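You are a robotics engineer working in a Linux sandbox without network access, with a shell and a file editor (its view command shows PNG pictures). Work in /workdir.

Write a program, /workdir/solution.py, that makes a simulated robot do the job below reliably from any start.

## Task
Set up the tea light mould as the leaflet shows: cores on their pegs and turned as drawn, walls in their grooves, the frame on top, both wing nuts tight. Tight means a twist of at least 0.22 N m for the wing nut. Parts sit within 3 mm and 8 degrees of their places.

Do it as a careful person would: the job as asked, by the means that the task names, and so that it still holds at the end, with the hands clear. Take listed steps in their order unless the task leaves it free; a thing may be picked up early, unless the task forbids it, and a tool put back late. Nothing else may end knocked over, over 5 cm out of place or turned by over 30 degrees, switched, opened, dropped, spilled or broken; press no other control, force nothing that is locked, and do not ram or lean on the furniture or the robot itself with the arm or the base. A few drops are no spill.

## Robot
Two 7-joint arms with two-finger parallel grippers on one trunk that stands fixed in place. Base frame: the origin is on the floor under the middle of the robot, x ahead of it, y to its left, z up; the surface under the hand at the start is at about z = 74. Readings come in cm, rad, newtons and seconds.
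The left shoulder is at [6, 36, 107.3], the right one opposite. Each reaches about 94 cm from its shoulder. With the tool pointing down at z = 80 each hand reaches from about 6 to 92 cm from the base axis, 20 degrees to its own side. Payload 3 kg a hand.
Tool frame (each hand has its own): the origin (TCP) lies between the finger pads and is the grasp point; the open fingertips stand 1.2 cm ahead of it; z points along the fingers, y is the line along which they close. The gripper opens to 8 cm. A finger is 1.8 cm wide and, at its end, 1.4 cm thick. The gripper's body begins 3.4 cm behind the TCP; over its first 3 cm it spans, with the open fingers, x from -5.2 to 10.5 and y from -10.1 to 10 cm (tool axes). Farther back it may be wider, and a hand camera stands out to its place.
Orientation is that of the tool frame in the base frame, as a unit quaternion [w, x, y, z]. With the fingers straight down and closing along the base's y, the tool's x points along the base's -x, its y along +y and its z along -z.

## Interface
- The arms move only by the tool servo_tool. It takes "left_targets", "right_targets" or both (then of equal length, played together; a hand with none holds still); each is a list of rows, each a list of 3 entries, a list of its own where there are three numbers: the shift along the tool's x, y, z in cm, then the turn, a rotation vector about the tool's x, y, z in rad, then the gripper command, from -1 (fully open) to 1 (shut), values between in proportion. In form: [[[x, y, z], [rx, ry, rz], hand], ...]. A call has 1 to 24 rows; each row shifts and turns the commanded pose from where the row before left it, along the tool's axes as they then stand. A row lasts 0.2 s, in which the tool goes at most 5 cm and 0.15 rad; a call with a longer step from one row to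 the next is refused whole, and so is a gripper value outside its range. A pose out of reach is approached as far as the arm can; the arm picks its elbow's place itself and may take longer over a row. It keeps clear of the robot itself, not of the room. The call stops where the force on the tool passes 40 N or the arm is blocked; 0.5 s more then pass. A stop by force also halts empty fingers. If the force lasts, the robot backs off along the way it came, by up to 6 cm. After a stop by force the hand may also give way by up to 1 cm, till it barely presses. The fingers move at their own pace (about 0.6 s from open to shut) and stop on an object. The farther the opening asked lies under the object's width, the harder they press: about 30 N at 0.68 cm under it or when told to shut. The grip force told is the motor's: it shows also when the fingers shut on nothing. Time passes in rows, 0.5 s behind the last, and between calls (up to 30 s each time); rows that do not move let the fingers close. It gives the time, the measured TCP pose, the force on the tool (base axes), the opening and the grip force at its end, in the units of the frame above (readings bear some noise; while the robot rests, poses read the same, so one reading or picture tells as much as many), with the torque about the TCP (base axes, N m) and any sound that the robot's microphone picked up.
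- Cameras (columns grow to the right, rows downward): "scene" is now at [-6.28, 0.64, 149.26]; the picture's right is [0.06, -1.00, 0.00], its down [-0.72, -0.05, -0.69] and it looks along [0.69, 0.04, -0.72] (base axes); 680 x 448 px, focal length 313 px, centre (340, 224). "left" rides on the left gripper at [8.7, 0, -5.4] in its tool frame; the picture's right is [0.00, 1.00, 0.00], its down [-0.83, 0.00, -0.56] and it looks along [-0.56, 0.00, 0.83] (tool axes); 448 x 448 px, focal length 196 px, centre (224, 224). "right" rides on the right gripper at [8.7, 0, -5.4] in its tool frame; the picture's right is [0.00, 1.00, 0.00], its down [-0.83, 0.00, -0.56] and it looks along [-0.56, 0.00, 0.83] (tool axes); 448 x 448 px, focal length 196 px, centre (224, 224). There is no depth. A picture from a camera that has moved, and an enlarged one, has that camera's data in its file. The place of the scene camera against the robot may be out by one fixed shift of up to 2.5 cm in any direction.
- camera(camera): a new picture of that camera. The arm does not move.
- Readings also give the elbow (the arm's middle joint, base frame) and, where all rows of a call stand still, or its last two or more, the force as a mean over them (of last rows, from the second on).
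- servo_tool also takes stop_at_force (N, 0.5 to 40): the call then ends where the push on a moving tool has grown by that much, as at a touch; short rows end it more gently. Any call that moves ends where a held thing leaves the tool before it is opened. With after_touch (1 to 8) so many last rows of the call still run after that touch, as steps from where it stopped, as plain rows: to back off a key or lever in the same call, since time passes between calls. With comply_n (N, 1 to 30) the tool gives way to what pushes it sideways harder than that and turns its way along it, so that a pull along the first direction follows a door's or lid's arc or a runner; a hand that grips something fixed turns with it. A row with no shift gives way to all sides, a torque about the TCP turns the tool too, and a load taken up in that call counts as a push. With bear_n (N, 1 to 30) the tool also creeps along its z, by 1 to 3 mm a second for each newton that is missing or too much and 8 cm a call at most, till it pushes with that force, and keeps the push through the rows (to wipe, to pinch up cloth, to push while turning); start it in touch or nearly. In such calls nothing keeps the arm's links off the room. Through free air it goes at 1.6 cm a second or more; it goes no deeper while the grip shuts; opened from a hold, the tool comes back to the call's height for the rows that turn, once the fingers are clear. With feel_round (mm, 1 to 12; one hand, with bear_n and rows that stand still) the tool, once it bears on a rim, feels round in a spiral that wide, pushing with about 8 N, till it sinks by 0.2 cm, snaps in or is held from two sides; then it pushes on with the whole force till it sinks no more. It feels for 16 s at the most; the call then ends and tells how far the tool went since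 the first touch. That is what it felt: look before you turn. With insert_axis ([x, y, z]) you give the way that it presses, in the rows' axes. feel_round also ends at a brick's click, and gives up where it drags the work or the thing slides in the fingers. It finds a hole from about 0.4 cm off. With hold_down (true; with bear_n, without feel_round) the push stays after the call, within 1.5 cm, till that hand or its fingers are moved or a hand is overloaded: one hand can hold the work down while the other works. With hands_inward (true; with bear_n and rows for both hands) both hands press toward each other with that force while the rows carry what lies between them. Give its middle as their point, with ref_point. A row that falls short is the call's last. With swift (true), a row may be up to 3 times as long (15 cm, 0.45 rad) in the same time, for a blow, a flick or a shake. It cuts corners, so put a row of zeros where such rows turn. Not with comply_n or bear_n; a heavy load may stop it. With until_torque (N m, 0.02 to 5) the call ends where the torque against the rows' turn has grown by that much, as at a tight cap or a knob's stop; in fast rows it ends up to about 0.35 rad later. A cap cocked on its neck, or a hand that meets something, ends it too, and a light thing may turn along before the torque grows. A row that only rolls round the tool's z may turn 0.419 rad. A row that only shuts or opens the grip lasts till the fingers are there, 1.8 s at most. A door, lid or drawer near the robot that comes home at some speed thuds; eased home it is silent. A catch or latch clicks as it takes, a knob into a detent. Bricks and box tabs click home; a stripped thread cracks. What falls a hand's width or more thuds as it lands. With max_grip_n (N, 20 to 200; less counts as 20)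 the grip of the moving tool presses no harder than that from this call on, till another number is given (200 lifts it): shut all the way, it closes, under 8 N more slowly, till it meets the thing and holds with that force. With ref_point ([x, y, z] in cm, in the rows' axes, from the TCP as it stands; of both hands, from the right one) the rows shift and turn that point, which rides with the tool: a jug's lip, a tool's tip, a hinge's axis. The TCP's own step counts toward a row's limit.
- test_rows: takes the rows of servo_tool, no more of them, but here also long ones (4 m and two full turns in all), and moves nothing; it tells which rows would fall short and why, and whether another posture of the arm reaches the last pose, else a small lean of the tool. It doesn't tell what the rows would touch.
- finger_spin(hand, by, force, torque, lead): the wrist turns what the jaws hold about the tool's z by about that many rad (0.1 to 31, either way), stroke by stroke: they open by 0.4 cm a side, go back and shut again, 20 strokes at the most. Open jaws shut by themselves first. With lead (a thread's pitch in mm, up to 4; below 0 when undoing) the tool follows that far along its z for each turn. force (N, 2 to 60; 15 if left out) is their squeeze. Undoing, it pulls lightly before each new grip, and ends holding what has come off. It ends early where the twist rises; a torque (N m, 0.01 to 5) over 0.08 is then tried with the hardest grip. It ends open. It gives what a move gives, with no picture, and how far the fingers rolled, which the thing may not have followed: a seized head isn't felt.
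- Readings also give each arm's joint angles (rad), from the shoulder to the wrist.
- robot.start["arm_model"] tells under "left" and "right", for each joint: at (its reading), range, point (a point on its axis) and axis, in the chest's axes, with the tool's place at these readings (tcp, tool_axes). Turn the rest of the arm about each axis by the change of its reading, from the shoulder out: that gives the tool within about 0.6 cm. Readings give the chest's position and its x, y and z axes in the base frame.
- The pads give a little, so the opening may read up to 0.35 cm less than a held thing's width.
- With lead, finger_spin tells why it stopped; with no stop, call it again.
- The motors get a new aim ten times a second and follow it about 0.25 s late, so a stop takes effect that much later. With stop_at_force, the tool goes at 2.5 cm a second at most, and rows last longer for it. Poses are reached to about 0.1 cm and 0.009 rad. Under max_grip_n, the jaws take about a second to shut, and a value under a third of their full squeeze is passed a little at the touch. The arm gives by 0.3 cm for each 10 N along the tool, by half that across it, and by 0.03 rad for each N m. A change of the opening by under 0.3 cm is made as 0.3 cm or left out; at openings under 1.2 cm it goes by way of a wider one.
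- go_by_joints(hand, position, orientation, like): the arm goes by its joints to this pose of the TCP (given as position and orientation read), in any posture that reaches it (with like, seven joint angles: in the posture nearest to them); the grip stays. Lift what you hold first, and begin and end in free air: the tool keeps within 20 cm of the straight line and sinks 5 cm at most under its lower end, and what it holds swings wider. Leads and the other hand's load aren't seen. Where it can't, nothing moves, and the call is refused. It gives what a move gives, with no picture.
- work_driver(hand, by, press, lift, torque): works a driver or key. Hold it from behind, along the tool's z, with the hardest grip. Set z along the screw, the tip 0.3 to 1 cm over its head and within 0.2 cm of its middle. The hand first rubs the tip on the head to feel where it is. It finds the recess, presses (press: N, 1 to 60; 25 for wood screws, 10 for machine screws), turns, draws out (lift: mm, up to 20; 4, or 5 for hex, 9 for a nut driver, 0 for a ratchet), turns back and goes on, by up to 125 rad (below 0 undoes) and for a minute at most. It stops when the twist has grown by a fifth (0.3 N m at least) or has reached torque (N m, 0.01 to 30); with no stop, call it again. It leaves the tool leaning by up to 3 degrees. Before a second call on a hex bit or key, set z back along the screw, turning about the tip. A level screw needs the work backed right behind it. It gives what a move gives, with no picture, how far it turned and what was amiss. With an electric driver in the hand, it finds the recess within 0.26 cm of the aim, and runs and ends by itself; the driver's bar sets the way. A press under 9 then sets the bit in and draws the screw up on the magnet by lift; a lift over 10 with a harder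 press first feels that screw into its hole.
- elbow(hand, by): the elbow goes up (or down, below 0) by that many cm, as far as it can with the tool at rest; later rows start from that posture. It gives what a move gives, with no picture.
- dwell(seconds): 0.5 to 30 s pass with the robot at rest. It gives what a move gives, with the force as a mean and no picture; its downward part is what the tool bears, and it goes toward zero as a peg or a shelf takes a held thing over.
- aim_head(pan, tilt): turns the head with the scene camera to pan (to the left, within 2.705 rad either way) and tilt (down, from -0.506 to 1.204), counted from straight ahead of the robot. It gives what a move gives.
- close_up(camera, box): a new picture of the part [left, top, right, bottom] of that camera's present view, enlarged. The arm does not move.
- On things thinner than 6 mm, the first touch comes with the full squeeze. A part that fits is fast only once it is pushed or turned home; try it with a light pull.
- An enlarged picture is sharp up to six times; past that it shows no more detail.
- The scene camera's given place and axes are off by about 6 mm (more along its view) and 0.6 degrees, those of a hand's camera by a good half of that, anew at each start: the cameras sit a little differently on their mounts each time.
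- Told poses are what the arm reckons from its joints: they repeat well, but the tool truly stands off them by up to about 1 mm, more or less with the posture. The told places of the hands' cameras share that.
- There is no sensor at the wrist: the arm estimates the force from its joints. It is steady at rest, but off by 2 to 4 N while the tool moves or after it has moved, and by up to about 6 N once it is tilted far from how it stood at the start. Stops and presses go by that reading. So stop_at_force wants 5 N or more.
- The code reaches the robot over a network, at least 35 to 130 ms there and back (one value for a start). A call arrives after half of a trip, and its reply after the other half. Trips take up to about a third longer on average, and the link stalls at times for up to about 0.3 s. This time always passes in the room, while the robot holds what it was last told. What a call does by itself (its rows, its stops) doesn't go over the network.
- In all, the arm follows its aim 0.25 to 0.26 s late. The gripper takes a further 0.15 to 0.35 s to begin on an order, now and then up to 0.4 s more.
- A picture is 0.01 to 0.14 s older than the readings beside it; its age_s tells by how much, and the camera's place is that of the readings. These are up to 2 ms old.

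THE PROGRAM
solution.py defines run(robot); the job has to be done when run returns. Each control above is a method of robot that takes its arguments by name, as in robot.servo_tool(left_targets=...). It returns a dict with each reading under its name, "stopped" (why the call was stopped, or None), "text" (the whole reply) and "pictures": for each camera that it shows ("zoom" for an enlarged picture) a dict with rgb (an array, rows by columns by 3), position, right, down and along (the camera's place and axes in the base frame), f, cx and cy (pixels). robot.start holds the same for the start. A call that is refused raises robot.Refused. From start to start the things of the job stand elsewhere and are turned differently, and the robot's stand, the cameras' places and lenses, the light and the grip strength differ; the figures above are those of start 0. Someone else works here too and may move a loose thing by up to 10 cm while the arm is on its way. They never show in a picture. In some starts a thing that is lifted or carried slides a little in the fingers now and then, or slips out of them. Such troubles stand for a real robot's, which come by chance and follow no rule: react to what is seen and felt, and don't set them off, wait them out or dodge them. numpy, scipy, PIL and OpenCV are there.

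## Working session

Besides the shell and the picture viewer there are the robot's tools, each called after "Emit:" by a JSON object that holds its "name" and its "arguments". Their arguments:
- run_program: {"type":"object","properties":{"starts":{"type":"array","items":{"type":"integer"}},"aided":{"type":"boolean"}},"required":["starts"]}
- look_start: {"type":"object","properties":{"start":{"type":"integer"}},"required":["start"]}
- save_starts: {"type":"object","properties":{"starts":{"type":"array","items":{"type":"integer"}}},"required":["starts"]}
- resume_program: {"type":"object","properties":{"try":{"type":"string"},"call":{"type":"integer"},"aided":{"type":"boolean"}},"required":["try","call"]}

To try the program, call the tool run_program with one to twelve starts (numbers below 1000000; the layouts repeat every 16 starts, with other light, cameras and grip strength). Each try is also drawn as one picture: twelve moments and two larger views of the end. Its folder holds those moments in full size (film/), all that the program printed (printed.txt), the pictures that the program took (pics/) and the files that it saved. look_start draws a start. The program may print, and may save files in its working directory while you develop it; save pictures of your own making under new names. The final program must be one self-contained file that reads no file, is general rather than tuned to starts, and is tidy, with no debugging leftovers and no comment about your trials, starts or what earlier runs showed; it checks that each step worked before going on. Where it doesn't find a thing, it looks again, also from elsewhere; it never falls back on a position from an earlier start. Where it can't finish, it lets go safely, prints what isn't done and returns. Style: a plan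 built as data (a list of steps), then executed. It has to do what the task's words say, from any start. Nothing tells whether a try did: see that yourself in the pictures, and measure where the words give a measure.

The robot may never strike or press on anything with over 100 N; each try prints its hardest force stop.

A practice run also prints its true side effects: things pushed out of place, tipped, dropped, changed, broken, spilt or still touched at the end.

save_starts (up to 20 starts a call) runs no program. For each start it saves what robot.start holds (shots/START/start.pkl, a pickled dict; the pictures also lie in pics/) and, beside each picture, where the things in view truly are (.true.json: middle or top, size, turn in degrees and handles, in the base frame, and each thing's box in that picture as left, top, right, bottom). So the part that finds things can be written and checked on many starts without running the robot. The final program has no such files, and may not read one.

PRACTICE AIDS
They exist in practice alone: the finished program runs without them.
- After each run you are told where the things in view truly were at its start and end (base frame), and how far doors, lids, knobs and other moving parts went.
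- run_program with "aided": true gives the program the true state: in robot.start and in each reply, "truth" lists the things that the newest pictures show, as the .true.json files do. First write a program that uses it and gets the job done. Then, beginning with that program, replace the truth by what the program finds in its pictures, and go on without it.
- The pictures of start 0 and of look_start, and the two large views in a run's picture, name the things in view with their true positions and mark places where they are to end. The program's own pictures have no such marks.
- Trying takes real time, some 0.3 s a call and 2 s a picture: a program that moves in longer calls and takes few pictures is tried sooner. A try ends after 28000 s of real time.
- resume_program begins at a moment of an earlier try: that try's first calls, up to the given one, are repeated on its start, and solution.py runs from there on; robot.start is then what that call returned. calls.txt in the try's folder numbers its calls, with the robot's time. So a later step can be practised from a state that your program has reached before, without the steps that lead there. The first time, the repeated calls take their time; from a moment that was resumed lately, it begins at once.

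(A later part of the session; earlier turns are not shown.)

```bash
cd /workdir && cat src/e_arm.py src/f_planner.py
```

```text
# ---------------------------------------------------------------- the arms

CAMERA = pose((8.7, 0, -5.4), turn(-0.594 * Y) @ np.c_[Y, -X, Z])
CAMERA_FOCUS, CAMERA_SIZE = 196.0, 448
PALM_FRONT = Solid(PALM.pieces[:1], step=3)
LINK_RADII = np.array([6.0, 6.0, 6.0, 6.0, 6.5, 7.5])
GRIP_FORCE = 35


class Trouble(Exception):
    """A step did not go as meant."""


class Lost(Trouble):
    """A thing is not where it was thought to be."""

    def __init__(self, thing, how="is not where it was"):
        super().__init__(f"the {thing.kind.name} {how}")
        self.thing = thing


class Load:
    """A thing in a hand: grasp is the tool's pose in the thing's own axes."""

    def __init__(self, thing, grasp, width):
        self.thing, self.grasp, self.width = thing, grasp, width


class Arm:
    """One arm with its gripper and camera, and a model of its joints."""

    def __init__(self, robot, side, readings):
        self.robot, self.side, self.readings = robot, side, readings
        self.sign = 1 if side == "left" else -1
        model = robot.start["arm_model"][side]
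        chest = pose(robot.start["chest position"], np.transpose(robot.start["chest axes"]))
        self.points, self.axes = apply(chest, model["point"]), unit(model["axis"]) @ chest[:3, :3].T
        self.zero_tool = chest @ pose(model["tcp"], np.transpose(model["tool_axes"]))
        self.zero, self.limits = np.array(model["at"]), np.array(model["range"])
        self.aim, self.opening, self.load = self.tool, FULL_GAP, None
        self.mount, self.cast = np.eye(4), colour_cast(robot.start["pictures"][side])

    # ------------------------------------------------------------ readings

    @property
    def tool(self):
        w, x, y, z = self.readings[self.side + "_orientation"]
        return pose(self.readings[self.side + "_position"], Rotation.from_quat([x, y, z, w]).as_matrix())

    @property
    def gap(self):
        return self.readings[self.side + "_finger_gap"]

    @property
    def order(self):
        return float(1 - self.opening / 4)

    @property
    def joints(self):
        return np.array(self.readings[self.side + "_joint angles"])

    @property
    def bodies(self):
        return [(PALM_FRONT, self.tool)] + [(FINGER, T) for T in finger_poses(self.tool, self.gap)]

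    def holding(self):
        """The present grasp, as the one offer to move the load."""
        return {self: (self.load.grasp[None], np.array([self.load.width]), np.zeros(1))}

    # ------------------------------------------------------------ the model

    def forward(self, q):
        """Tool poses, and each joint's point and axis, for rows of joint angles."""
        T, points, axes = np.eye(4), [], []
        for k in range(7):
            R = turn(np.outer(q[:, k] - self.zero[k], self.axes[k]))
            T = T @ pose(self.points[k] - R @ self.points[k], R)
            points.append(apply(T, self.points[k]))
            axes.append(T[:, :3, :3] @ self.axes[k])
        return T @ self.zero_tool, np.stack(points, 1), np.stack(axes, 1)

    def solve(self, tools, margin=0.2):
        """Joint angles for tool poses, with the elbow up, and which of the poses they reach."""
        home = np.array([0, 0.3, 0, 2.0, 0, 0.7, 0])
        q = np.tile(home, (len(tools), 1))
        for turn_number in range(30):
            T, points, axes = self.forward(q)
            z = T[:, :3, 2]
            miss = np.c_[(tools - T)[:, :3, 3] / 30, np.cross(z, tools[:, :3, 2])]
            turning = axes - z[:, None] * np.sum(axes * z[:, None], -1, keepdims=True)
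            J = np.concatenate([np.cross(axes, T[:, None, :3, 3] - points) / 30, turning], -1)[:, :6]
            pull = (home - q)[:, :6] * (0.3 if turn_number < 22 else 0)
            want = miss - np.einsum("njk,nj->nk", J, pull)
            normal = np.swapaxes(J, 1, 2) @ J + 0.003 * np.eye(6)
            step = pull + (J @ np.linalg.solve(normal, want[..., None]))[..., 0]
            q[:, :6] += step / np.maximum(1, np.abs(step).max(1, keepdims=True) / 0.4)
            q = q.clip(self.limits[:, 0] + 0.06, self.limits[:, 1] - 0.06)
            q[:, 3] = q[:, 3].clip(0.6, None)
        roll = np.arctan2(np.sum(np.cross(T[:, :3, 0], tools[:, :3, 0]) * axes[:, 6], -1),
                          np.sum(T[:, :3, 0] * tools[:, :3, 0], -1))
        middle, half = self.limits[6].mean(), np.ptp(self.limits[6]) / 2
        q[:, 6] = middle + (roll - middle + np.pi) % (2 * np.pi) - np.pi
        return q, (np.linalg.norm(miss, axis=1) < 0.006) & (np.abs(q[:, 6] - middle) < half - margin)

    def strain(self, q):
        """A cost for postures near the stretched arm or a joint's limit."""
        margin = np.minimum(q - self.limits[:, 0], self.limits[:, 1] - q)
        return 6 * np.maximum(0, 1.1 - q[:, 3]) + 4 * np.maximum(0, 0.5 - margin).sum(1)

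    def links(self, q):
        """Middles of balls, of LINK_RADII, that hold the arm from the elbow to the wrist."""
        points = self.forward(q)[1]
        elbow, wrist = points[:, 3], points[:, 5]
        return np.stack([elbow + (wrist - elbow) * s for s in (0, 0.2, 0.4, 0.6, 0.8, 1)], 1)

    def skin(self, tool=None, q=None):
        """Points on the hand and the arm, as they stand or at a pose."""
        tool, q = (self.tool, self.joints) if tool is None else (tool, q)
        ball = unit(lattice(1, 1, 1, step=0.5))
        arm = self.links(q[None])[0][:, None] + LINK_RADII[:, None, None] * ball
        hand = [apply(tool, PALM.skin)] + [apply(T, FINGER.skin) for T in finger_poses(tool, self.gap)]
        return np.vstack(hand + list(arm))

    # ------------------------------------------------------------ moving

    def call(self, name, **arguments):
        reply = getattr(self.robot, name)(**arguments)
        self.readings.update(reply)
        if self.load is not None:
            self.load.thing.pose = self.tool @ inverse(self.load.grasp)
        return reply

    def follow(self, path, step=4.5, **options):
        """Moves through the poses; tells why it stopped early, if it did."""
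        poses = [self.aim]
        for goal in path:
            poses += between(poses[-1], goal, step, 0.14 if self.load is None else 0.1)
        rows = [inverse(A) @ B for A, B in zip(poses, poses[1:])]
        rows = [[row[:3, 3].tolist(), turn_vector(row[:3, :3]).tolist(), self.order] for row in rows]
        for first in range(0, len(rows), 24):
            reply = self.call("servo_tool", **{self.side + "_targets": rows[first:first + 24]}, **options)
            if reply["stopped"]:
                self.aim = self.tool
                self.check_load()
                return reply["stopped"]
        self.aim = poses[-1]
        off = difference(self.tool, self.aim)
        if np.linalg.norm(off[:3]) > 0.4 or np.linalg.norm(off[3:]) > 0.04:
            self.aim = self.tool
            return "the arm fell short"
        self.aim = nudged(self.aim, 0.3 * off)
        self.check_load()
        return None

    def check_load(self):
        if self.load is not None and self.gap < self.load.width - 0.7:
            thing, self.load = self.load.thing, None
            raise Lost(thing, "slipped out of the fingers")

    def go(self, *path, step=4.5, **options):
        stopped = self.follow(path, step, **options)
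        if stopped:
            raise Trouble(f"a move of the {self.side} arm ended early: {stopped}")

    def press(self, force, **options):
        """Creeps straight down till the tool bears with the force."""
        still = [[[0, 0, 0], [0, 0, 0], self.order]] * 5
        reply = self.call("servo_tool", **{self.side + "_targets": still}, bear_n=force,
                          insert_axis=(-self.tool[2, :3]).tolist(), **options)
        self.aim = self.tool
        self.check_load()
        return reply

    def set_gap(self, gap, **options):
        self.opening = min(gap, FULL_GAP)
        still = [[[0, 0, 0], [0, 0, 0], self.order]] * 3
        self.call("servo_tool", **{self.side + "_targets": still}, **options)

    def shut(self):
        self.set_gap(0, max_grip_n=GRIP_FORCE)

    # ------------------------------------------------------------ looking

    def view(self, about=None, radius=0.0):
        """The hand camera's picture, or its enlarged part that shows a ball."""
        if about is None:
            picture = self.call("camera", camera=self.side)["pictures"][self.side]
        else:
            local = apply(inverse(self.tool @ CAMERA @ self.mount), about)
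            scale = CAMERA_FOCUS / max(local[2], 1.0)
            half = np.clip(radius * scale * np.linalg.norm(local) / max(local[2], 1.0), 38, CAMERA_SIZE / 2)
            u, v = np.clip(CAMERA_SIZE / 2 + scale * local[:2], half, CAMERA_SIZE - half)
            frame = [int(u - half), int(v - half), int(u + half), int(v + half)]
            picture = self.call("close_up", camera=self.side, box=frame)["pictures"]["zoom"]
        return View(picture, self.cast, self.mount, self.bodies)
# ---------------------------------------------------------------- planning

SAFE_HEIGHT = BOARD_TOP + 5.4
PICK_SLACK, RELEASE_SLACK = 1.0, 0.6
REGRASP_COST = 5.0


def tilt(tools):
    return np.arccos(np.clip(-tools[..., 2, 2], -1, 1))


def way_out(tool):
    """The direction nearest to up in which open jaws slide off what lies between them."""
    return unit(Z - tool[:3, 1] * tool[2, 1])


def headed(heading, pitch=0.0):
    """The tool pointing down, turned about the vertical, and pitched so that its camera rises."""
    return turn(np.multiply.outer(heading, Z)) @ turn(np.multiply.outer(pitch, Y)) @ DOWN


def crossing(A, B, laps, back):
    """Poses from A to B that bow back towards the robot, turning the short or the long way round."""
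    leans = [turn_vector(swing(-Z, T[:3, 2])) for T in (A, B)]
    a, b = (turn(-lean) @ T[:3, :3] @ DOWN for lean, T in zip(leans, (A, B)))
    round_by = turn_vector(b @ a.T)[2]
    round_by -= 2 * np.pi * laps * np.sign(round_by)
    length = np.linalg.norm((B - A)[:3, 3]) + 2 * abs(back)
    count = int(2 + max(length / 4.2, (abs(round_by) + np.linalg.norm(leans[1] - leans[0])) / 0.095))
    s = np.linspace(0, 1, count)[:, None]
    R = turn(leans[0] + s * (leans[1] - leans[0])) @ turn(s * round_by * Z) @ a @ DOWN
    return pose(A[:3, 3] + s * (B - A)[:3, 3] - back * np.sin(np.pi * s) ** 0.5 * X, R)


def least_cost(offers):
    return min(costs.min() for _, _, costs in offers.values())


class Move:
    """An arm takes a thing by a grasp and puts it at a pose, which may be its seat."""

    def __init__(self, cost=np.inf, arm=None, grasp=None, width=None, to=None, home=False):
        self.cost, self.arm, self.grasp, self.width, self.to, self.home = cost, arm, grasp, width, to, home

    def __lt__(self, other):
        return self.cost < other.cost


class Planner:
    """Chooses grasps, places, viewpoints and ways that keep the arms clear of what is known."""

    def __init__(self, world, arms):
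        self.world, self.arms = world, arms

    def other(self, arm):
        return self.arms[arm is self.arms[0]]

    def parking(self, arm):
        return pose((38, max(40 * arm.sign, self.world.wall_y + 17), 110), DOWN)

    def obstacles(self, arm, but=(), parked=True):
        """Points on the known things and on the other arm, parked or as it stands."""
        other = self.other(arm)
        rest = self.parking(other)
        skin = other.skin(rest, other.solve(rest[None])[0][0]) if parked else other.skin()
        held = [arm.load.thing] if arm.load else []
        return np.vstack([self.world.points(held + list(but)), skin])

    def room(self, solid, poses, points, most):
        hull = solid.skin if solid is FINGER else solid.corners
        room = np.minimum(self.world.headroom(apply(poses, hull)).min(-1), most)
        room[room > 0] = np.minimum(room[room > 0], solid.room(poses[room > 0], points, most))
        return room

    def link_room(self, arm, q, points):
        balls = arm.links(q)
        gaps = np.minimum(cKDTree(points).query(balls, distance_upper_bound=15)[0], self.world.headroom(balls))
        return (gaps - LINK_RADII).min(-1)

    def ease(self, arm, tools, gaps, points, most_tilt=1.0):
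        """A cost for the hand at each pose, infinite where it cannot stand."""
        cost = 2.5 * tilt(tools) + 4 * np.abs(tools[:, 2, 1])
        cost += 0.08 * np.maximum(0, -arm.sign * tools[:, 1, 3])
        gaps = np.minimum(np.broadcast_to(gaps, len(tools)), FULL_GAP)
        k = np.flatnonzero((tilt(tools) < most_tilt) & (np.abs(tools[:, 2, 1]) < 0.65))
        for solid, poses, least, ample in [(FINGER, T, 0.08, 0.5) for T in finger_poses(tools, gaps)] + [
                (PALM, tools, 0.25, 1.5)]:
            room = self.room(solid, poses[k], points, ample)
            cost[k] += 2.5 * ((ample - room) / (ample - least)) ** 2
            k = k[room > least]
        result = np.full(len(tools), np.inf)
        if len(k):
            q, reached = arm.solve(tools[k])
            room = self.link_room(arm, q, points)
            reached &= arm.solve(shifted(tools[k], 5 * Z))[1]
            cost[k] += arm.strain(q) + 0.5 * np.maximum(0, 4 - room)
            result[k] = np.where(reached & (room > 0.5), cost[k], np.inf)
        return result

    # ------------------------------------------------------------ ways

    def clearance(self, arm, tools, points):
        """How far the hand and its load stay from the points, and how low they reach."""
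        gaps = [arm.gap] if arm.load else [arm.gap, arm.opening]
        bodies = [(PALM, tools)] + [(FINGER, T) for gap in gaps for T in finger_poses(tools, gap)]
        if arm.load:
            bodies.append((arm.load.thing.kind.solid, tools @ inverse(arm.load.grasp)))
        room = np.min([self.room(solid, poses, points, 2.0) for solid, poses in bodies], axis=0)
        return room, np.min([apply(poses, solid.corners)[..., 2].min(-1) for solid, poses in bodies], axis=0)

    def raised(self, arm, tool):
        """The pose straight above at which the hand and its load may travel."""
        tools = shifted(tool, np.outer(np.arange(0, 18, 0.5), Z))
        room, lowest = self.clearance(arm, tools, self.obstacles(arm, parked=False))
        return tools[np.argmax(np.minimum(room, 1.2) - 10 * (lowest < SAFE_HEIGHT))]

    def route(self, arm, goal):
        """Poses that lead clear of everything to the goal or, if that is too low, to above it."""
        points = self.obstacles(arm, parked=False)
        ends = np.array([self.raised(arm, arm.aim), self.raised(arm, goal)])
        need = min(1.0, self.clearance(arm, ends, points)[0].min() - 0.1)
        heights = ends[:, 2, 3]
        tops = [0] + [heights.max() + rise for rise in (0, 2, 4.5, 8, 14, 22)]
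        for top, back in sorted(itertools.product(tops, (0, 7, -7, 15, -15)),
                                key=lambda c: max(c[0], tops[1]) + 0.5 * abs(c[1])):
            A, B = shifted(ends, np.outer(np.maximum(top - heights, 0), Z))
            for laps in (0, 1):
                path = np.array([ends[0]] + between(ends[0], A, 4, 1)[:-1] + list(crossing(A, B, laps, back))
                                + between(B, ends[1], 4, 1))
                q, reached = arm.solve(path, margin=0.08)
                smooth = np.abs(np.diff(q[:, 6])).max() < 1 and abs(q[0, 6] - arm.joints[6]) < 2
                if smooth and reached[np.argmax(reached):].all() and reached[-1]:
                    halves = [nudged(P, difference(Q, P) / 2) for P, Q in zip(path, path[1:])]
                    room, lowest = self.clearance(arm, np.vstack([path, halves]), points)
                    if min(room.min() - need, lowest.min() - SAFE_HEIGHT + 0.5, self.link_room(arm, q, points).min()) > 0:
                        return [T for T, before in zip(path, [arm.aim, *path]) if not np.allclose(T, before)]
        raise Trouble(f"no clear way for the {arm.side} arm")

    def viewpoints(self, arm, thing, count, least=15.0):
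        """The cost of, and the tool poses for, views of a thing from directions well apart."""
        near = max(least, 1.45 * thing.kind.solid.radius)
        heading, pitch, distance = np.array(list(itertools.product(
            np.arange(16) * np.pi / 8, (0.35, 0, -0.3), (near, 1.25 * near, 1.7 * near)))).T
        R = headed(heading, pitch)
        eyes = thing.middle - distance[:, None] * (R @ CAMERA[:3, 2])
        tools = pose(eyes - R @ CAMERA[:3, 3], R)
        points = self.obstacles(arm)
        cost = self.ease(arm, tools, FULL_GAP, points) - 2 * tilt(tools) + 4 * (distance / near - 1)
        room, lowest = self.clearance(arm, tools, points)
        cost[(room < 1.5) | (lowest < SAFE_HEIGHT)] = np.inf
        skin = thing.skin[::9]
        for k in np.flatnonzero(np.isfinite(cost)):
            cost[k] += 10 * np.mean(~in_sight(eyes[k], skin, self.world.bodies([thing] + self.world.placed)))
        sights, roll = unit(eyes - thing.middle), arm.solve(tools)[0][:, 6]
        cost += CHANCE.uniform(0, 0.5, len(cost))
        total, chosen, last = 0, [], arm.joints[6]
        for _ in range(count):
            price = cost + 0.5 * np.abs(roll - last)
            k = price.argmin()
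            if np.isfinite(price[k]):
                chosen.append(tools[k])
            total, last = total + price[k], roll[k]
            cost = cost + 25 * np.maximum(0, 0.8 - np.arccos(np.clip(sights @ sights[k], -1, 1))) ** 2 / 0.8
        return total, chosen

    def showings(self, arm):
        """Pairs of tool poses in which the other hand's camera sees the underside of the load."""
        viewer, pairs = self.other(arm), []
        lean = turn(-arm.sign * 1.0 * X) @ turn(np.outer(np.arange(12) * np.pi / 6, Z))
        R = turn(arm.sign * np.outer((0.6, 0.75, 0.9), X)) @ headed(arm.sign * np.pi / 2)
        for x, y, z in itertools.product((44, 51, 58), (0, 10), (87, 90, 94, 100)):
            spot = np.array([x, arm.sign * y, z])
            shows = pose(spot, lean) @ arm.load.grasp
            points = self.obstacles(arm)
            cost = self.ease(arm, shows, arm.gap, points, 1.6) - 3 * shows[:, 2, 0]
            room, lowest = self.clearance(arm, shows, points)
            cost[(room < 1.9) | (lowest < SAFE_HEIGHT)] = np.inf
            show = shows[cost.argmin()]
            looks = pose(spot - R @ (20 * CAMERA[:3, 2] + CAMERA[:3, 3]), R)
            points = np.vstack([self.world.points(), arm.skin(show, arm.solve(show[None])[0][0])])
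            price = self.ease(viewer, looks, FULL_GAP, points, 1.6) - 4 * tilt(looks)
            room, lowest = self.clearance(viewer, looks, points)
            price[(room < 1.9) | (lowest < SAFE_HEIGHT)] = np.inf
            pairs.append((cost.min() + price.min() + 0.3 * z, show, looks[price.argmin()]))
        return [pair[1:] for pair in sorted(pairs, key=lambda p: p[0])[:3] if np.isfinite(pair[0])]

    # ------------------------------------------------------------ grasps and places

    def offers(self, thing, doubt=0.0, gone=(), come=()):
        """For each arm (grasps, widths, costs) to take the thing, with some others gone or come."""
        kind, offers = thing.kind, {}
        for arm in self.arms:
            points = np.vstack([self.obstacles(arm, [thing, *gone])] + [t.skin for t in come])
            cost = kind.costs + self.ease(arm, thing.pose @ kind.grasps, kind.widths + PICK_SLACK, points)
            offers[arm] = kind.grasps, kind.widths, cost + doubt * CHANCE.random(len(cost))
        return offers

    def releases(self, arm, thing, poses, grasps, gaps, most_tilt=1.0):
        """The ease of each grasp (columns) at each pose of the thing (rows)."""
        tools = (poses[:, None] @ grasps).reshape(-1, 4, 4)
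        cost = self.ease(arm, tools, np.tile(gaps, len(poses)), self.obstacles(arm, [thing]), most_tilt)
        return cost.reshape(len(poses), len(grasps))

    def seatings(self, arm, thing, step, grasps, widths):
        """For each grasp the least cost of letting the thing go in its seat, and its pose then."""
        seat = self.world.seat(step)
        poses = np.array([shifted(seat @ T, short * Z) for T in step.turns for short in step.shortfalls])
        cost = self.releases(arm, thing, poses, grasps, widths + RELEASE_SLACK, step.most_tilt)
        tools = poses[:, None] @ grasps
        cost += 3 * tilt(tools) + 3 * np.tile(step.shortfalls, len(step.turns))[:, None]
        cost[np.linalg.norm((tools - seat)[..., :2, 3], axis=-1) > step.most_offset] = np.inf
        return cost.min(0), poses[cost.argmin(0)]

    def free_spots(self, thing, count):
        """Places on the board with room about them, not far out of the thing's way."""
        world, size = self.world, thing.kind.solid.radius
        spots = apply(world.board.pose, lattice(39, 15, 0, step=3))
        room = cKDTree(world.points([thing])[:, :2]).query(spots[:, :2])[0]
        detour = sum(np.linalg.norm(spots - t.middle, axis=1) for t in (thing, world.base))
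        score = np.minimum(room, size + 9) + 3 * np.minimum(world.inset(spots), 6) - 0.08 * detour
        chosen = []
        for _ in range(count):
            chosen.append(spots[score.argmax()])
            score[np.linalg.norm(spots - chosen[-1], axis=1) < 10] = -np.inf
        return chosen

    def above_floor(self, at, grasps, gaps):
        """How freely each grasp stays off the board with the thing at the pose: 0 to 1, or less."""
        tools = at @ grasps
        fingers = [apply(T, FINGER.corners)[..., 2].min(-1) for T in finger_poses(tools, gaps)]
        palm = apply(tools, PALM.corners)[..., 2].min(-1)
        room = np.minimum((np.min(fingers, axis=0) - BOARD_TOP - 0.08) / 0.4, (palm - BOARD_TOP - 0.25) / 1.2)
        return np.where(tilt(tools) < 1, np.minimum(room, 1), -1)

    def cheapest(self, thing, poses, offers, slack):
        """For each pose of the thing, all with the same side up, the cheapest offer that suits it."""
        moves = [Move() for _ in poses]
        for arm, (grasps, widths, costs) in offers.items():
            tools, room = poses[0] @ grasps, self.above_floor(poses[0], grasps, widths + slack)
            order = np.argsort(costs + 2.5 * tilt(tools) + 2.5 * (1 - room) ** 2)
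            order = order[(room[order] > 0) & np.isfinite(costs[order])]
            k = order[np.unique(tools[order, :3, 0].round(1), axis=0, return_index=True)[1]]
            k = order[np.isin(order, k)][:14]
            if len(k):
                cost = self.releases(arm, thing, poses, grasps[k], widths[k] + slack) + costs[k]
                moves = [min(move, Move(row[j], arm, grasps[k[j]], widths[k[j]], at))
                         for move, row, j, at in zip(moves, cost, cost.argmin(1), poses)]
        return moves

    def stops(self, thing, spots, finishes):
        """For each side that may be up: poses on the spots, and what it costs to go on from there."""
        kind, world, stops = thing.kind, self.world, []
        for rest in kind.set_downs:
            turns = turn(np.outer(np.arange(12) * np.pi / 6, Z)) @ rest
            poses = np.vstack([kind.lying(turns, *spot[:2], BOARD_TOP) for spot in spots])
            inside = world.inset(apply(poses, kind.solid.corners)).min(-1) > 0.5
            poses = poses[inside & (kind.solid.room(poses, world.points([thing])) > 1.5)]
            if len(poses):
                settled = np.array([world.laid(kind, at, np.inf) for at in poses])
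                cost = np.array([move.cost for move in self.cheapest(thing, settled, finishes, PICK_SLACK)])
                if np.isfinite(cost).any():
                    k = np.isfinite(cost)
                    stops.append((poses[k], cost[k] + REGRASP_COST + 2 * kind.upset(rest)))
        return stops

    def leading_to(self, thing, stops):
        """For each arm and grasp, the cost of finishing by way of one of the stops."""
        kind, finishes = thing.kind, {}
        for arm in self.arms:
            total = np.full(len(kind.grasps), np.inf)
            for poses, onward in stops:
                k = np.flatnonzero(self.above_floor(poses[0], kind.grasps, kind.widths + RELEASE_SLACK) > 0)
                some = CHANCE.permutation(len(poses))[:16]
                cost = self.releases(arm, thing, poses[some], kind.grasps[k], kind.widths[k] + RELEASE_SLACK)
                total[k] = np.minimum(total[k], (cost + onward[some, None]).min(0))
            finishes[arm] = kind.grasps, kind.widths, total + kind.costs
        return finishes

    def next_move(self, thing, step, offers, aside=False):
        """The move into the seat or else to a place from which the seat is best reached."""
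        kind, best = thing.kind, Move()
        for arm, (grasps, widths, costs) in offers.items():
            k = np.flatnonzero(np.isfinite(costs))
            if len(k) and not aside:
                cost, poses = self.seatings(arm, thing, step, grasps[k], widths[k])
                j = np.argmin(cost + costs[k])
                best = min(best, Move(cost[j] + costs[k[j]], arm, grasps[k[j]], widths[k[j]], poses[j], True))
        if best.cost < REGRASP_COST + 4 or least_cost(offers) == np.inf:
            return best
        finishes = {arm: (kind.grasps, kind.widths,
                          kind.costs + self.seatings(arm, thing, step, kind.grasps, kind.widths)[0])
                    for arm in self.arms}
        for spot_count in (5, 8, 8):
            stops = self.stops(thing, self.free_spots(thing, spot_count), finishes)
            for poses, onward in stops:
                for move, cost in zip(self.cheapest(thing, poses, offers, RELEASE_SLACK), onward):
                    move.cost += cost
                    best = min(best, move)
            if np.isfinite(best.cost):
                break
            finishes = self.leading_to(thing, stops)
        return best
```

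```bash
cd /workdir && cat src/g_job.py src/y_plan.py
```

```text
# ---------------------------------------------------------------- the work

STOCK = [(STAR, 1), (HEART, 1), (HEXAGON, 1), (CROSS, 4), (FRAME, 1), (WALL, 2), (NUT, 2)]
SEEN = 0.45
ON_BOARD = spread(1, 0.03, 0.003, 0.3)


class Job:
    """The robot's skills for this job, and what it knows of the room."""

    def __init__(self, robot):
        readings = dict(robot.start)
        self.robot, self.world = robot, World()
        self.arms = [Arm(robot, side, readings) for side in ("left", "right")]
        self.planner = Planner(self.world, self.arms)
        self.fitted, self.surveys, self.doubt = {}, 0, 0.0

    # ------------------------------------------------------------ going about

    def park(self, arm):
        rest = self.planner.parking(arm)
        if apart(arm.aim, rest)[0] > 2:
            arm.go(*self.planner.route(arm, rest))

    def travel(self, arm, goal):
        self.park(self.planner.other(arm))
        arm.go(*self.planner.route(arm, goal))

    def let_go(self, arm):
        """Opens the fingers a little and draws them up and away."""
        width, arm.load = max(arm.gap, arm.load.width if arm.load else 0), None
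        arm.set_gap(width + RELEASE_SLACK)
        arm.go(shifted(arm.aim, 2.5 * way_out(arm.aim)), step=1.0)
        arm.go(self.planner.raised(arm, arm.aim))

    # ------------------------------------------------------------ finding things

    def find_board(self):
        for arm in self.arms:
            arm.go(pose((42, 38 * arm.sign, 110), DOWN))
        pan, down = self.robot.start["head pan, tilt"]
        for more_pan, more_down in ((0, 0), (0.4, 0), (-0.4, 0), (0, 0.3), (0, -0.3)):
            if more_pan or more_down:
                self.robot.aim_head(pan=pan + more_pan, tilt=down + more_down)
            picture = self.robot.camera(camera="scene")["pictures"]["scene"]
            scene = View(picture, colour_cast(picture))
            if self.world.find_board([scene]):
                return scene
        raise Trouble("the work board is not in sight")

    def overview(self):
        """Wide views of the whole board by each arm, from other places each time."""
        ahead, aside, heading = [(-2, 0, 0), (5, 5, 0.5), (-9, -5, -0.5)][self.surveys % 3]
        self.surveys += 1
        views = {}
        for arm in self.arms:
            R, views[arm] = headed(heading * arm.sign, 0.35), []
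            arm.opening = FULL_GAP
            for y in (10 + aside, 32 + aside):
                eye = self.world.board.middle * (1, 1, 0) + (ahead, arm.sign * y, 112)
                eye[1] = max(eye[1], self.world.wall_y + 22)
                tools = pose(eye - R @ CAMERA[:3, 3] - np.outer(np.arange(0, 21, 2), X), R)
                q, reached = arm.solve(tools)
                self.travel(arm, tools[np.argmax(reached & (q[:, 3] > 1.1))])
                views[arm].append(arm.view())
        return views

    def find_base(self, views):
        world, base = self.world, self.world.base
        if base is None or Match(BASE, base.pose, views, world.placed_bodies()).score < SEEN:
            world.base, placed, world.placed = None, world.placed, []
            found = world.scan(BASE, 1, views, margin=0)
            world.base, world.placed = base or (found + [None])[0], placed
            if found:
                world.move_base(best_variant(BASE, found[0].pose, views, (), world.base.pose).pose)
        if world.base is None:
            raise Trouble("the mould's base is not in sight")

    def find_parts(self, views):
        """Lists the loose parts anew; one that is found where it was keeps what is known of it."""
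        world = self.world
        before, world.loose = world.loose, []
        for kind, count in STOCK:
            count -= sum(t.kind is kind for t in world.placed)
            old = [t for t in before if t.kind is kind]
            found = world.scan(kind, count, views, 12 if self.surveys < 3 else 25) if count else []
            found = [next((t for t in old if mismatch(kind, t.pose, new.pose) < 1.3), new) for new in found]
            world.loose += (found + [t for t in old if t not in found])[:count]

    def calibrate(self, arm):
        """Finds how the hand's camera sits on its mount, from the base seen from all sides."""
        base, views = self.world.base, []
        for tool in self.planner.viewpoints(arm, base, 4)[1]:
            self.travel(arm, tool)
            views += [arm.view(apply(base.pose, x * X), 10) for x in (-6.5, 6.5)]
        others = self.world.bodies([base])
        at, mount = fit(BASE.plain, base.pose, views, ON_BOARD, (1.2, 0.8, 0.5), others, mount=arm.mount)
        at = best_variant(BASE, at, views, others, base.pose).pose
        at, mount = fit(BASE.solid, at, views, ON_BOARD, (0.35, 0.25, 0.17, 0.12, 0.08, 0.08), others,
                        self.world.laid(BASE, at, np.inf), mount)
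        if Match(BASE, at, views, others).score < SEEN:
            raise Lost(base)
        base.pose, arm.mount = at, mount

    def take_stock(self):
        world = self.world
        scene = self.find_board()
        views = self.overview()
        wide = sum(views.values(), [])
        world.find_board(wide)
        world.find_side_wall(views[self.arms[1]])
        self.find_base(wide)
        world.find_leaflet(wide + [scene])
        self.find_parts(wide)
        for arm in self.arms[::-1]:
            self.calibrate(arm)
            for view in views[arm]:
                view.pose = view.told @ arm.mount
        world.find_board(wide)
        world.find_leaflet(wide + [scene])
        world.loose = []
        self.find_parts(wide)

    def survey(self):
        views = sum(self.overview().values(), [])
        loose, self.world.loose = self.world.loose, []
        self.find_base(views)
        self.world.loose = loose
        self.find_parts(views)

    def views_of(self, thing, count, radius, arms=None):
        choices = [(arm, *self.planner.viewpoints(arm, thing, count)) for arm in arms or self.arms]
        arm, _, tools = min(choices, key=lambda c: c[1] + 1.5 * (c[0].aim[2, 3] > 105))
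        if not tools:
            raise Trouble(f"no camera gets near the {thing.kind.name}")
        arm.opening, views = FULL_GAP, []
        for tool in tools:
            self.travel(arm, tool)
            views.append(arm.view(thing.middle, radius))
        return views

    def examine(self, thing):
        """Finds a loose thing's exact pose from two sides."""
        world, kind = self.world, thing.kind
        for _ in range(2):
            match = world.locate(thing, self.views_of(thing, 2, kind.solid.radius + 2.5))
            if match.score < 0.7 * SEEN:
                break
            moved = np.linalg.norm(apply(match.pose, kind.pivot) - thing.middle)
            thing.socket_seen &= len(kind.variants) <= 2 or mismatch(kind, match.pose, thing.pose, kind.fits) < 0.8
            thing.pose = world.laid(kind, match.pose, 0.18)
            if match.score > SEEN and moved < 2:
                return
        world.loose.remove(thing)
        raise Lost(thing)

    def inspect(self):
        """Looks the mould over; a part that is not in its place counts as loose again."""
        world, base = self.world, self.world.base
        views = self.views_of(base, 2, 15)
        match = tracked(BASE, base.pose, views, world.bodies([base]), ON_BOARD, enough=0.5, tries=6)
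        if match.score < 0.7 * SEEN:
            raise Lost(base)
        world.move_base(match.pose)
        for step, thing in list(self.fitted.items()):
            match = refined(thing.kind, thing.pose, views, world.bodies([thing]), spread(0.1, 0.1, 0.02, 0.02), 0.25)
            off = difference(match.pose @ pose(step.kind.pivot), base.pose @ step.place @ pose(step.kind.pivot))
            note("  inspect", step.words[:14], "e%.2f" % match.edges, off[:3], "%.2f" % mismatch(step.kind, match.pose, base.pose @ step.place, step.kind.fits))
            thing.pose = match.pose

    # ------------------------------------------------------------ handling

    def pick(self, thing, move):
        arm, kind = move.arm, thing.kind
        arm.opening = min(move.width + PICK_SLACK, FULL_GAP)
        tool = thing.pose @ move.grasp
        self.travel(arm, shifted(tool, 4 * way_out(tool)))
        view = arm.view(thing.middle, kind.solid.radius + 1.5)
        match = tracked(kind, thing.pose, [view], self.world.bodies([thing]), spread(0.1, 0.01, 0.003, 0.03), tries=0)
        if match.score < 0.7 * SEEN or mismatch(kind, match.pose, thing.pose) > 0.5:
            raise Lost(thing)
        thing.pose = match.pose
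        tool = thing.pose @ move.grasp
        arm.go(shifted(tool, 3.5 * way_out(tool)), stop_at_force=12)
        if arm.follow([tool], step=0.5, stop_at_force=7) and apart(arm.tool, tool)[0] > 0.3:
            raise Trouble(f"the fingers met something above the {kind.name}")
        arm.shut()
        if not -0.45 < arm.gap - move.width < 0.3:
            self.let_go(arm)
            raise Lost(thing, "was not between the fingers as meant")
        arm.load = Load(thing, move.grasp, arm.gap)
        arm.go(shifted(arm.aim, 1.5 * way_out(arm.aim)), step=0.75)
        arm.go(self.planner.raised(arm, arm.aim), step=2.0)

    def gauge(self, arm, views):
        """Measures how the held thing sits in the fingers."""
        thing, R = arm.load.thing, np.kron(np.eye(2), arm.tool[:3, :3])
        weights = R @ np.diag(1 / np.array([0.15, 0.04, 0.15, 0.01, 0.05, 0.01]) ** 2) @ R.T
        match = tracked(thing.kind, thing.pose, views, (), weights, enough=0.55)
        if match.edges < 0.3:
            raise Trouble(f"the {thing.kind.name} sits askew in the fingers")
        thing.pose, arm.load.grasp = match.pose, inverse(match.pose) @ arm.tool

    def load_view(self, arm):
        thing = arm.load.thing
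        return arm.view(thing.middle, min(thing.kind.solid.radius + 1, 11))

    def read_socket(self, arm):
        """Shows a core's underside to the other hand's camera, to see how its square socket is turned."""
        planner, viewer, load = self.planner, self.planner.other(arm), arm.load
        for show, look in planner.showings(arm):
            self.travel(arm, show)
            viewer.opening = FULL_GAP
            viewer.go(*planner.route(viewer, look))
            views, core = [viewer.view(load.thing.middle, 3.2)], load.thing
            at = tracked(core.kind, core.pose, views, arm.bodies, spread(0.3, 0.3, 0.05, 0.05)).pose
            match = best_variant(core.kind, at, views, arm.bodies, at)
            self.park(viewer)
            if match.marks > 0.5:
                load.grasp, core.socket_seen = inverse(match.pose) @ at @ load.grasp, True
                core.pose = arm.tool @ inverse(load.grasp)
                return
        raise Trouble(f"the socket of the {load.thing.kind.name} cannot be made out")

    def set_down(self, arm, at):
        thing = arm.load.thing
        self.travel(arm, at @ arm.load.grasp)
        self.gauge(arm, [self.load_view(arm)])
        tool = at @ arm.load.grasp
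        arm.go(shifted(tool, 0.8 * Z), step=1.5, stop_at_force=10)
        arm.follow([shifted(tool, -0.15 * Z)], step=0.15, stop_at_force=5)
        self.let_go(arm)
        thing.pose = self.world.laid(thing.kind, at, np.inf)

    def sight(self, arm, step):
        """Measures the held part and its seat in the same pictures."""
        world, base, thing = self.world, self.world.base, arm.load.thing
        views = [self.load_view(arm), arm.view(world.seat(step)[:3, 3], 13)]
        self.gauge(arm, views[:1])
        match = tracked(BASE, base.pose, views, world.bodies([base]), ON_BOARD, enough=0.5, tries=6)
        if match.score < 0.7 * SEEN:
            raise Lost(base)
        world.move_base(match.pose)
        for wall in [t for t in world.placed if t.kind is WALL and thing.kind is CROSS]:
            wall.pose = refined(WALL, wall.pose, views, world.bodies([wall]), spread(0.05, 0.01, 0.01, 0.005), 0.17).pose

    def insert(self, arm, step, at):
        """Lowers the held part into its seat, feeling for the way in where it catches."""
        world, thing = self.world, arm.load.thing
        seat, pivot = world.seat(step), step.kind.pivot
        turned, mouth = inverse(seat) @ at, step.entry - (apply(at, pivot) - apply(seat, pivot))[2]

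        def tool(height, aside=np.zeros(3)):
            return shifted(world.seat(step) @ turned, height * Z + aside) @ arm.load.grasp

        self.travel(arm, tool(mouth + 1.5))
        self.sight(arm, step)
        arm.go(tool(mouth + 1.5), step=1.5, stop_at_force=12)
        arm.go(tool(mouth + 0.6), step=0.5, stop_at_force=8)
        self.sight(arm, step)
        for aside in np.vstack([[OFFSET], circle(0.1, 6), circle(0.2, 10)]):
            aside = np.r_[aside, 0]
            arm.go(tool(mouth + 0.4, aside))
            arm.follow([tool(mouth - 0.5, aside)], step=0.1, stop_at_force=6) or arm.follow(
                [tool(-0.3, aside)], step=0.25, stop_at_force=8)
            left = (arm.tool - tool(0))[2, 3]
            note("insert", aside, "left %.2f" % left, arm.readings[arm.side + "_force"])
            if left > 0.22:
                reply = arm.press(10, feel_round=4)
                left = (arm.tool - tool(0))[2, 3]
                note("feel", (arm.tool - tool(0))[:3, 3], arm.readings[arm.side + "_force"], reply["stopped"], reply["time"])
            if left < 0.22:
                return
            arm.go(shifted(arm.aim, max(0.2, mouth + 0.4 - left) * Z), step=0.5)
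        raise Trouble(f"the {thing.kind.name} does not go into its place")

    def shift(self, thing, step, aside=False):
        """Takes a loose part and puts it into its seat or, failing that, down at a better place."""
        planner = self.planner
        move = planner.next_move(thing, step, planner.offers(thing, self.doubt), aside)
        if move.arm is None:
            raise Trouble(f"the {thing.kind.name} cannot be taken as it lies")
        arm = move.arm
        self.pick(thing, move)
        self.gauge(arm, [self.load_view(arm)])
        if not thing.socket_seen and not aside:
            self.read_socket(arm)
        move = planner.next_move(thing, step, arm.holding(), aside)
        if move.arm is None:
            raise Trouble(f"there is no place for the {thing.kind.name}")
        if move.home:
            self.insert(arm, step, move.to)
            self.world.loose.remove(thing)
            self.world.placed.append(thing)
            self.fitted[step] = thing
            self.let_go(arm)
        else:
            self.set_down(arm, move.to)

    # ------------------------------------------------------------ keeping order

    def step_for(self, thing):
        return next(s for s in PLAN if isinstance(s, Fit) and s.kind is thing.kind and s not in self.fitted)

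    def hemmed_in(self, thing):
        """Whether the parts that go in before it would leave the hand no room at a loose part."""
        world, planner = self.world, self.planner
        earlier = PLAN[:PLAN.index(self.step_for(thing))]
        come = [Thing(s.kind, world.seat(s)) for s in earlier if s not in self.fitted]
        if not come or BASE.plain.distance(apply(inverse(world.base.pose), thing.skin)).min() > 9:
            return False
        later = least_cost(planner.offers(thing, gone=world.loose, come=come))
        return later > 10 and later > least_cost(planner.offers(thing)) + 5

    def in_the_way(self, thing):
        """The loose neighbour that keeps the hand from a part, if there is one."""
        planner = self.planner
        near = sorted(self.world.loose, key=lambda t: np.linalg.norm(t.skin - thing.middle, axis=1).min())
        near = [t for t in near if t is not thing]
        if least_cost(planner.offers(thing)) == np.inf:
            for count in range(1, min(4, len(near) + 1)):
                if least_cost(planner.offers(thing, gone=near[:count])) < np.inf:
                    return near[count - 1]
        return None

    def advance(self, step):
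        """Makes the next move towards having a step's part in its place."""
        world = self.world
        things = [t for t in world.loose if t.kind is step.kind]
        if not things:
            self.survey()
            return
        thing = min(things, key=lambda t: min(least_cost(self.planner.offers(t)), 30) + self.doubt * CHANCE.random()
                    + 8 * t.kind.upset(t.pose[:3, :3]) + 0.05 * np.linalg.norm(t.middle - world.base.middle))
        aside = next((t for t in world.loose if t is not thing and self.hemmed_in(t)), None)
        if aside is None:
            self.examine(thing)
            aside = self.in_the_way(thing)
        if aside is None:
            self.shift(thing, step)
        else:
            self.examine(aside)
            self.shift(aside, self.step_for(aside), aside=True)

    def free_hands(self):
        """Puts down what a hand holds, and lifts both hands clear."""
        for arm in self.arms:
            if arm.load:
                thing = arm.load.thing
                move = self.planner.next_move(thing, self.step_for(thing), arm.holding(), aside=True)
                if move.arm is None:
                    raise Trouble(f"there is no place for the {thing.kind.name}")
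                self.set_down(arm, move.to)
            elif arm.opening < arm.gap - 0.3:
                self.let_go(arm)
            arm.go(self.planner.raised(arm, arm.aim))

    def recover(self, trouble):
        if isinstance(trouble, Lost) and trouble.thing in self.world.loose:
            trouble.thing.pose = self.world.laid(trouble.thing.kind, trouble.thing.pose, np.inf)
            trouble.thing.socket_seen = len(trouble.thing.kind.variants) <= 2
        self.free_hands()
        if isinstance(trouble, Lost):
            self.survey()
# ---------------------------------------------------------------- the plan


class Fit:
    """A part goes down into its place on the base; entry is how deep it is guided on that way."""

    most_tilt, most_offset = 0.85, np.inf

    def __init__(self, words, kind, place, entry, heading=0.0):
        self.words, self.kind, self.entry = words, kind, entry
        self.place = pose(place, turn(heading * Z))
        self.turns = kind.fits
        self.shortfalls = np.unique(np.clip(entry - 0.7, 0, 1) * np.array([0, 0.5, 1]))


class Screw(Fit):
    """A nut goes onto its stud, held on its axis at any heading."""

    most_tilt, most_offset = 0.12, 0.25

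    def __init__(self, words, x):
        super().__init__(words, NUT, (x, 0, 7.3), entry=0.7)
        self.turns = pose(R=turn(np.outer(np.arange(12) * np.pi / 6, Z)))


PLAN = [
    Fit("star core on its peg", STAR, (-6, 0, 1.5), entry=1.0),
    Fit("heart core on its peg", HEART, (0, 0, 1.5), entry=1.0),
    Fit("hexagon core on its peg", HEXAGON, (6, 0, 1.5), entry=1.0),
    Fit("back wall in its groove", WALL, (0, 3.1, 1), entry=0.5, heading=np.pi),
    Fit("front wall in its groove", WALL, (0, -3.1, 1), entry=0.5),
    Fit("second cross wall in its grooves", CROSS, (-3, 0, 1.5), entry=4.0),
    Fit("third cross wall in its grooves", CROSS, (3, 0, 1.5), entry=4.0),
    Fit("first cross wall in its grooves", CROSS, (-9, 0, 1.5), entry=4.0),
    Fit("fourth cross wall in its grooves", CROSS, (9, 0, 1.5), entry=4.0),
    Fit("frame on top", FRAME, (0, 0, 5.5), entry=2.5),
    Screw("first wing nut on its stud", -STUD_X),
    Screw("second wing nut on its stud", STUD_X),
]
```

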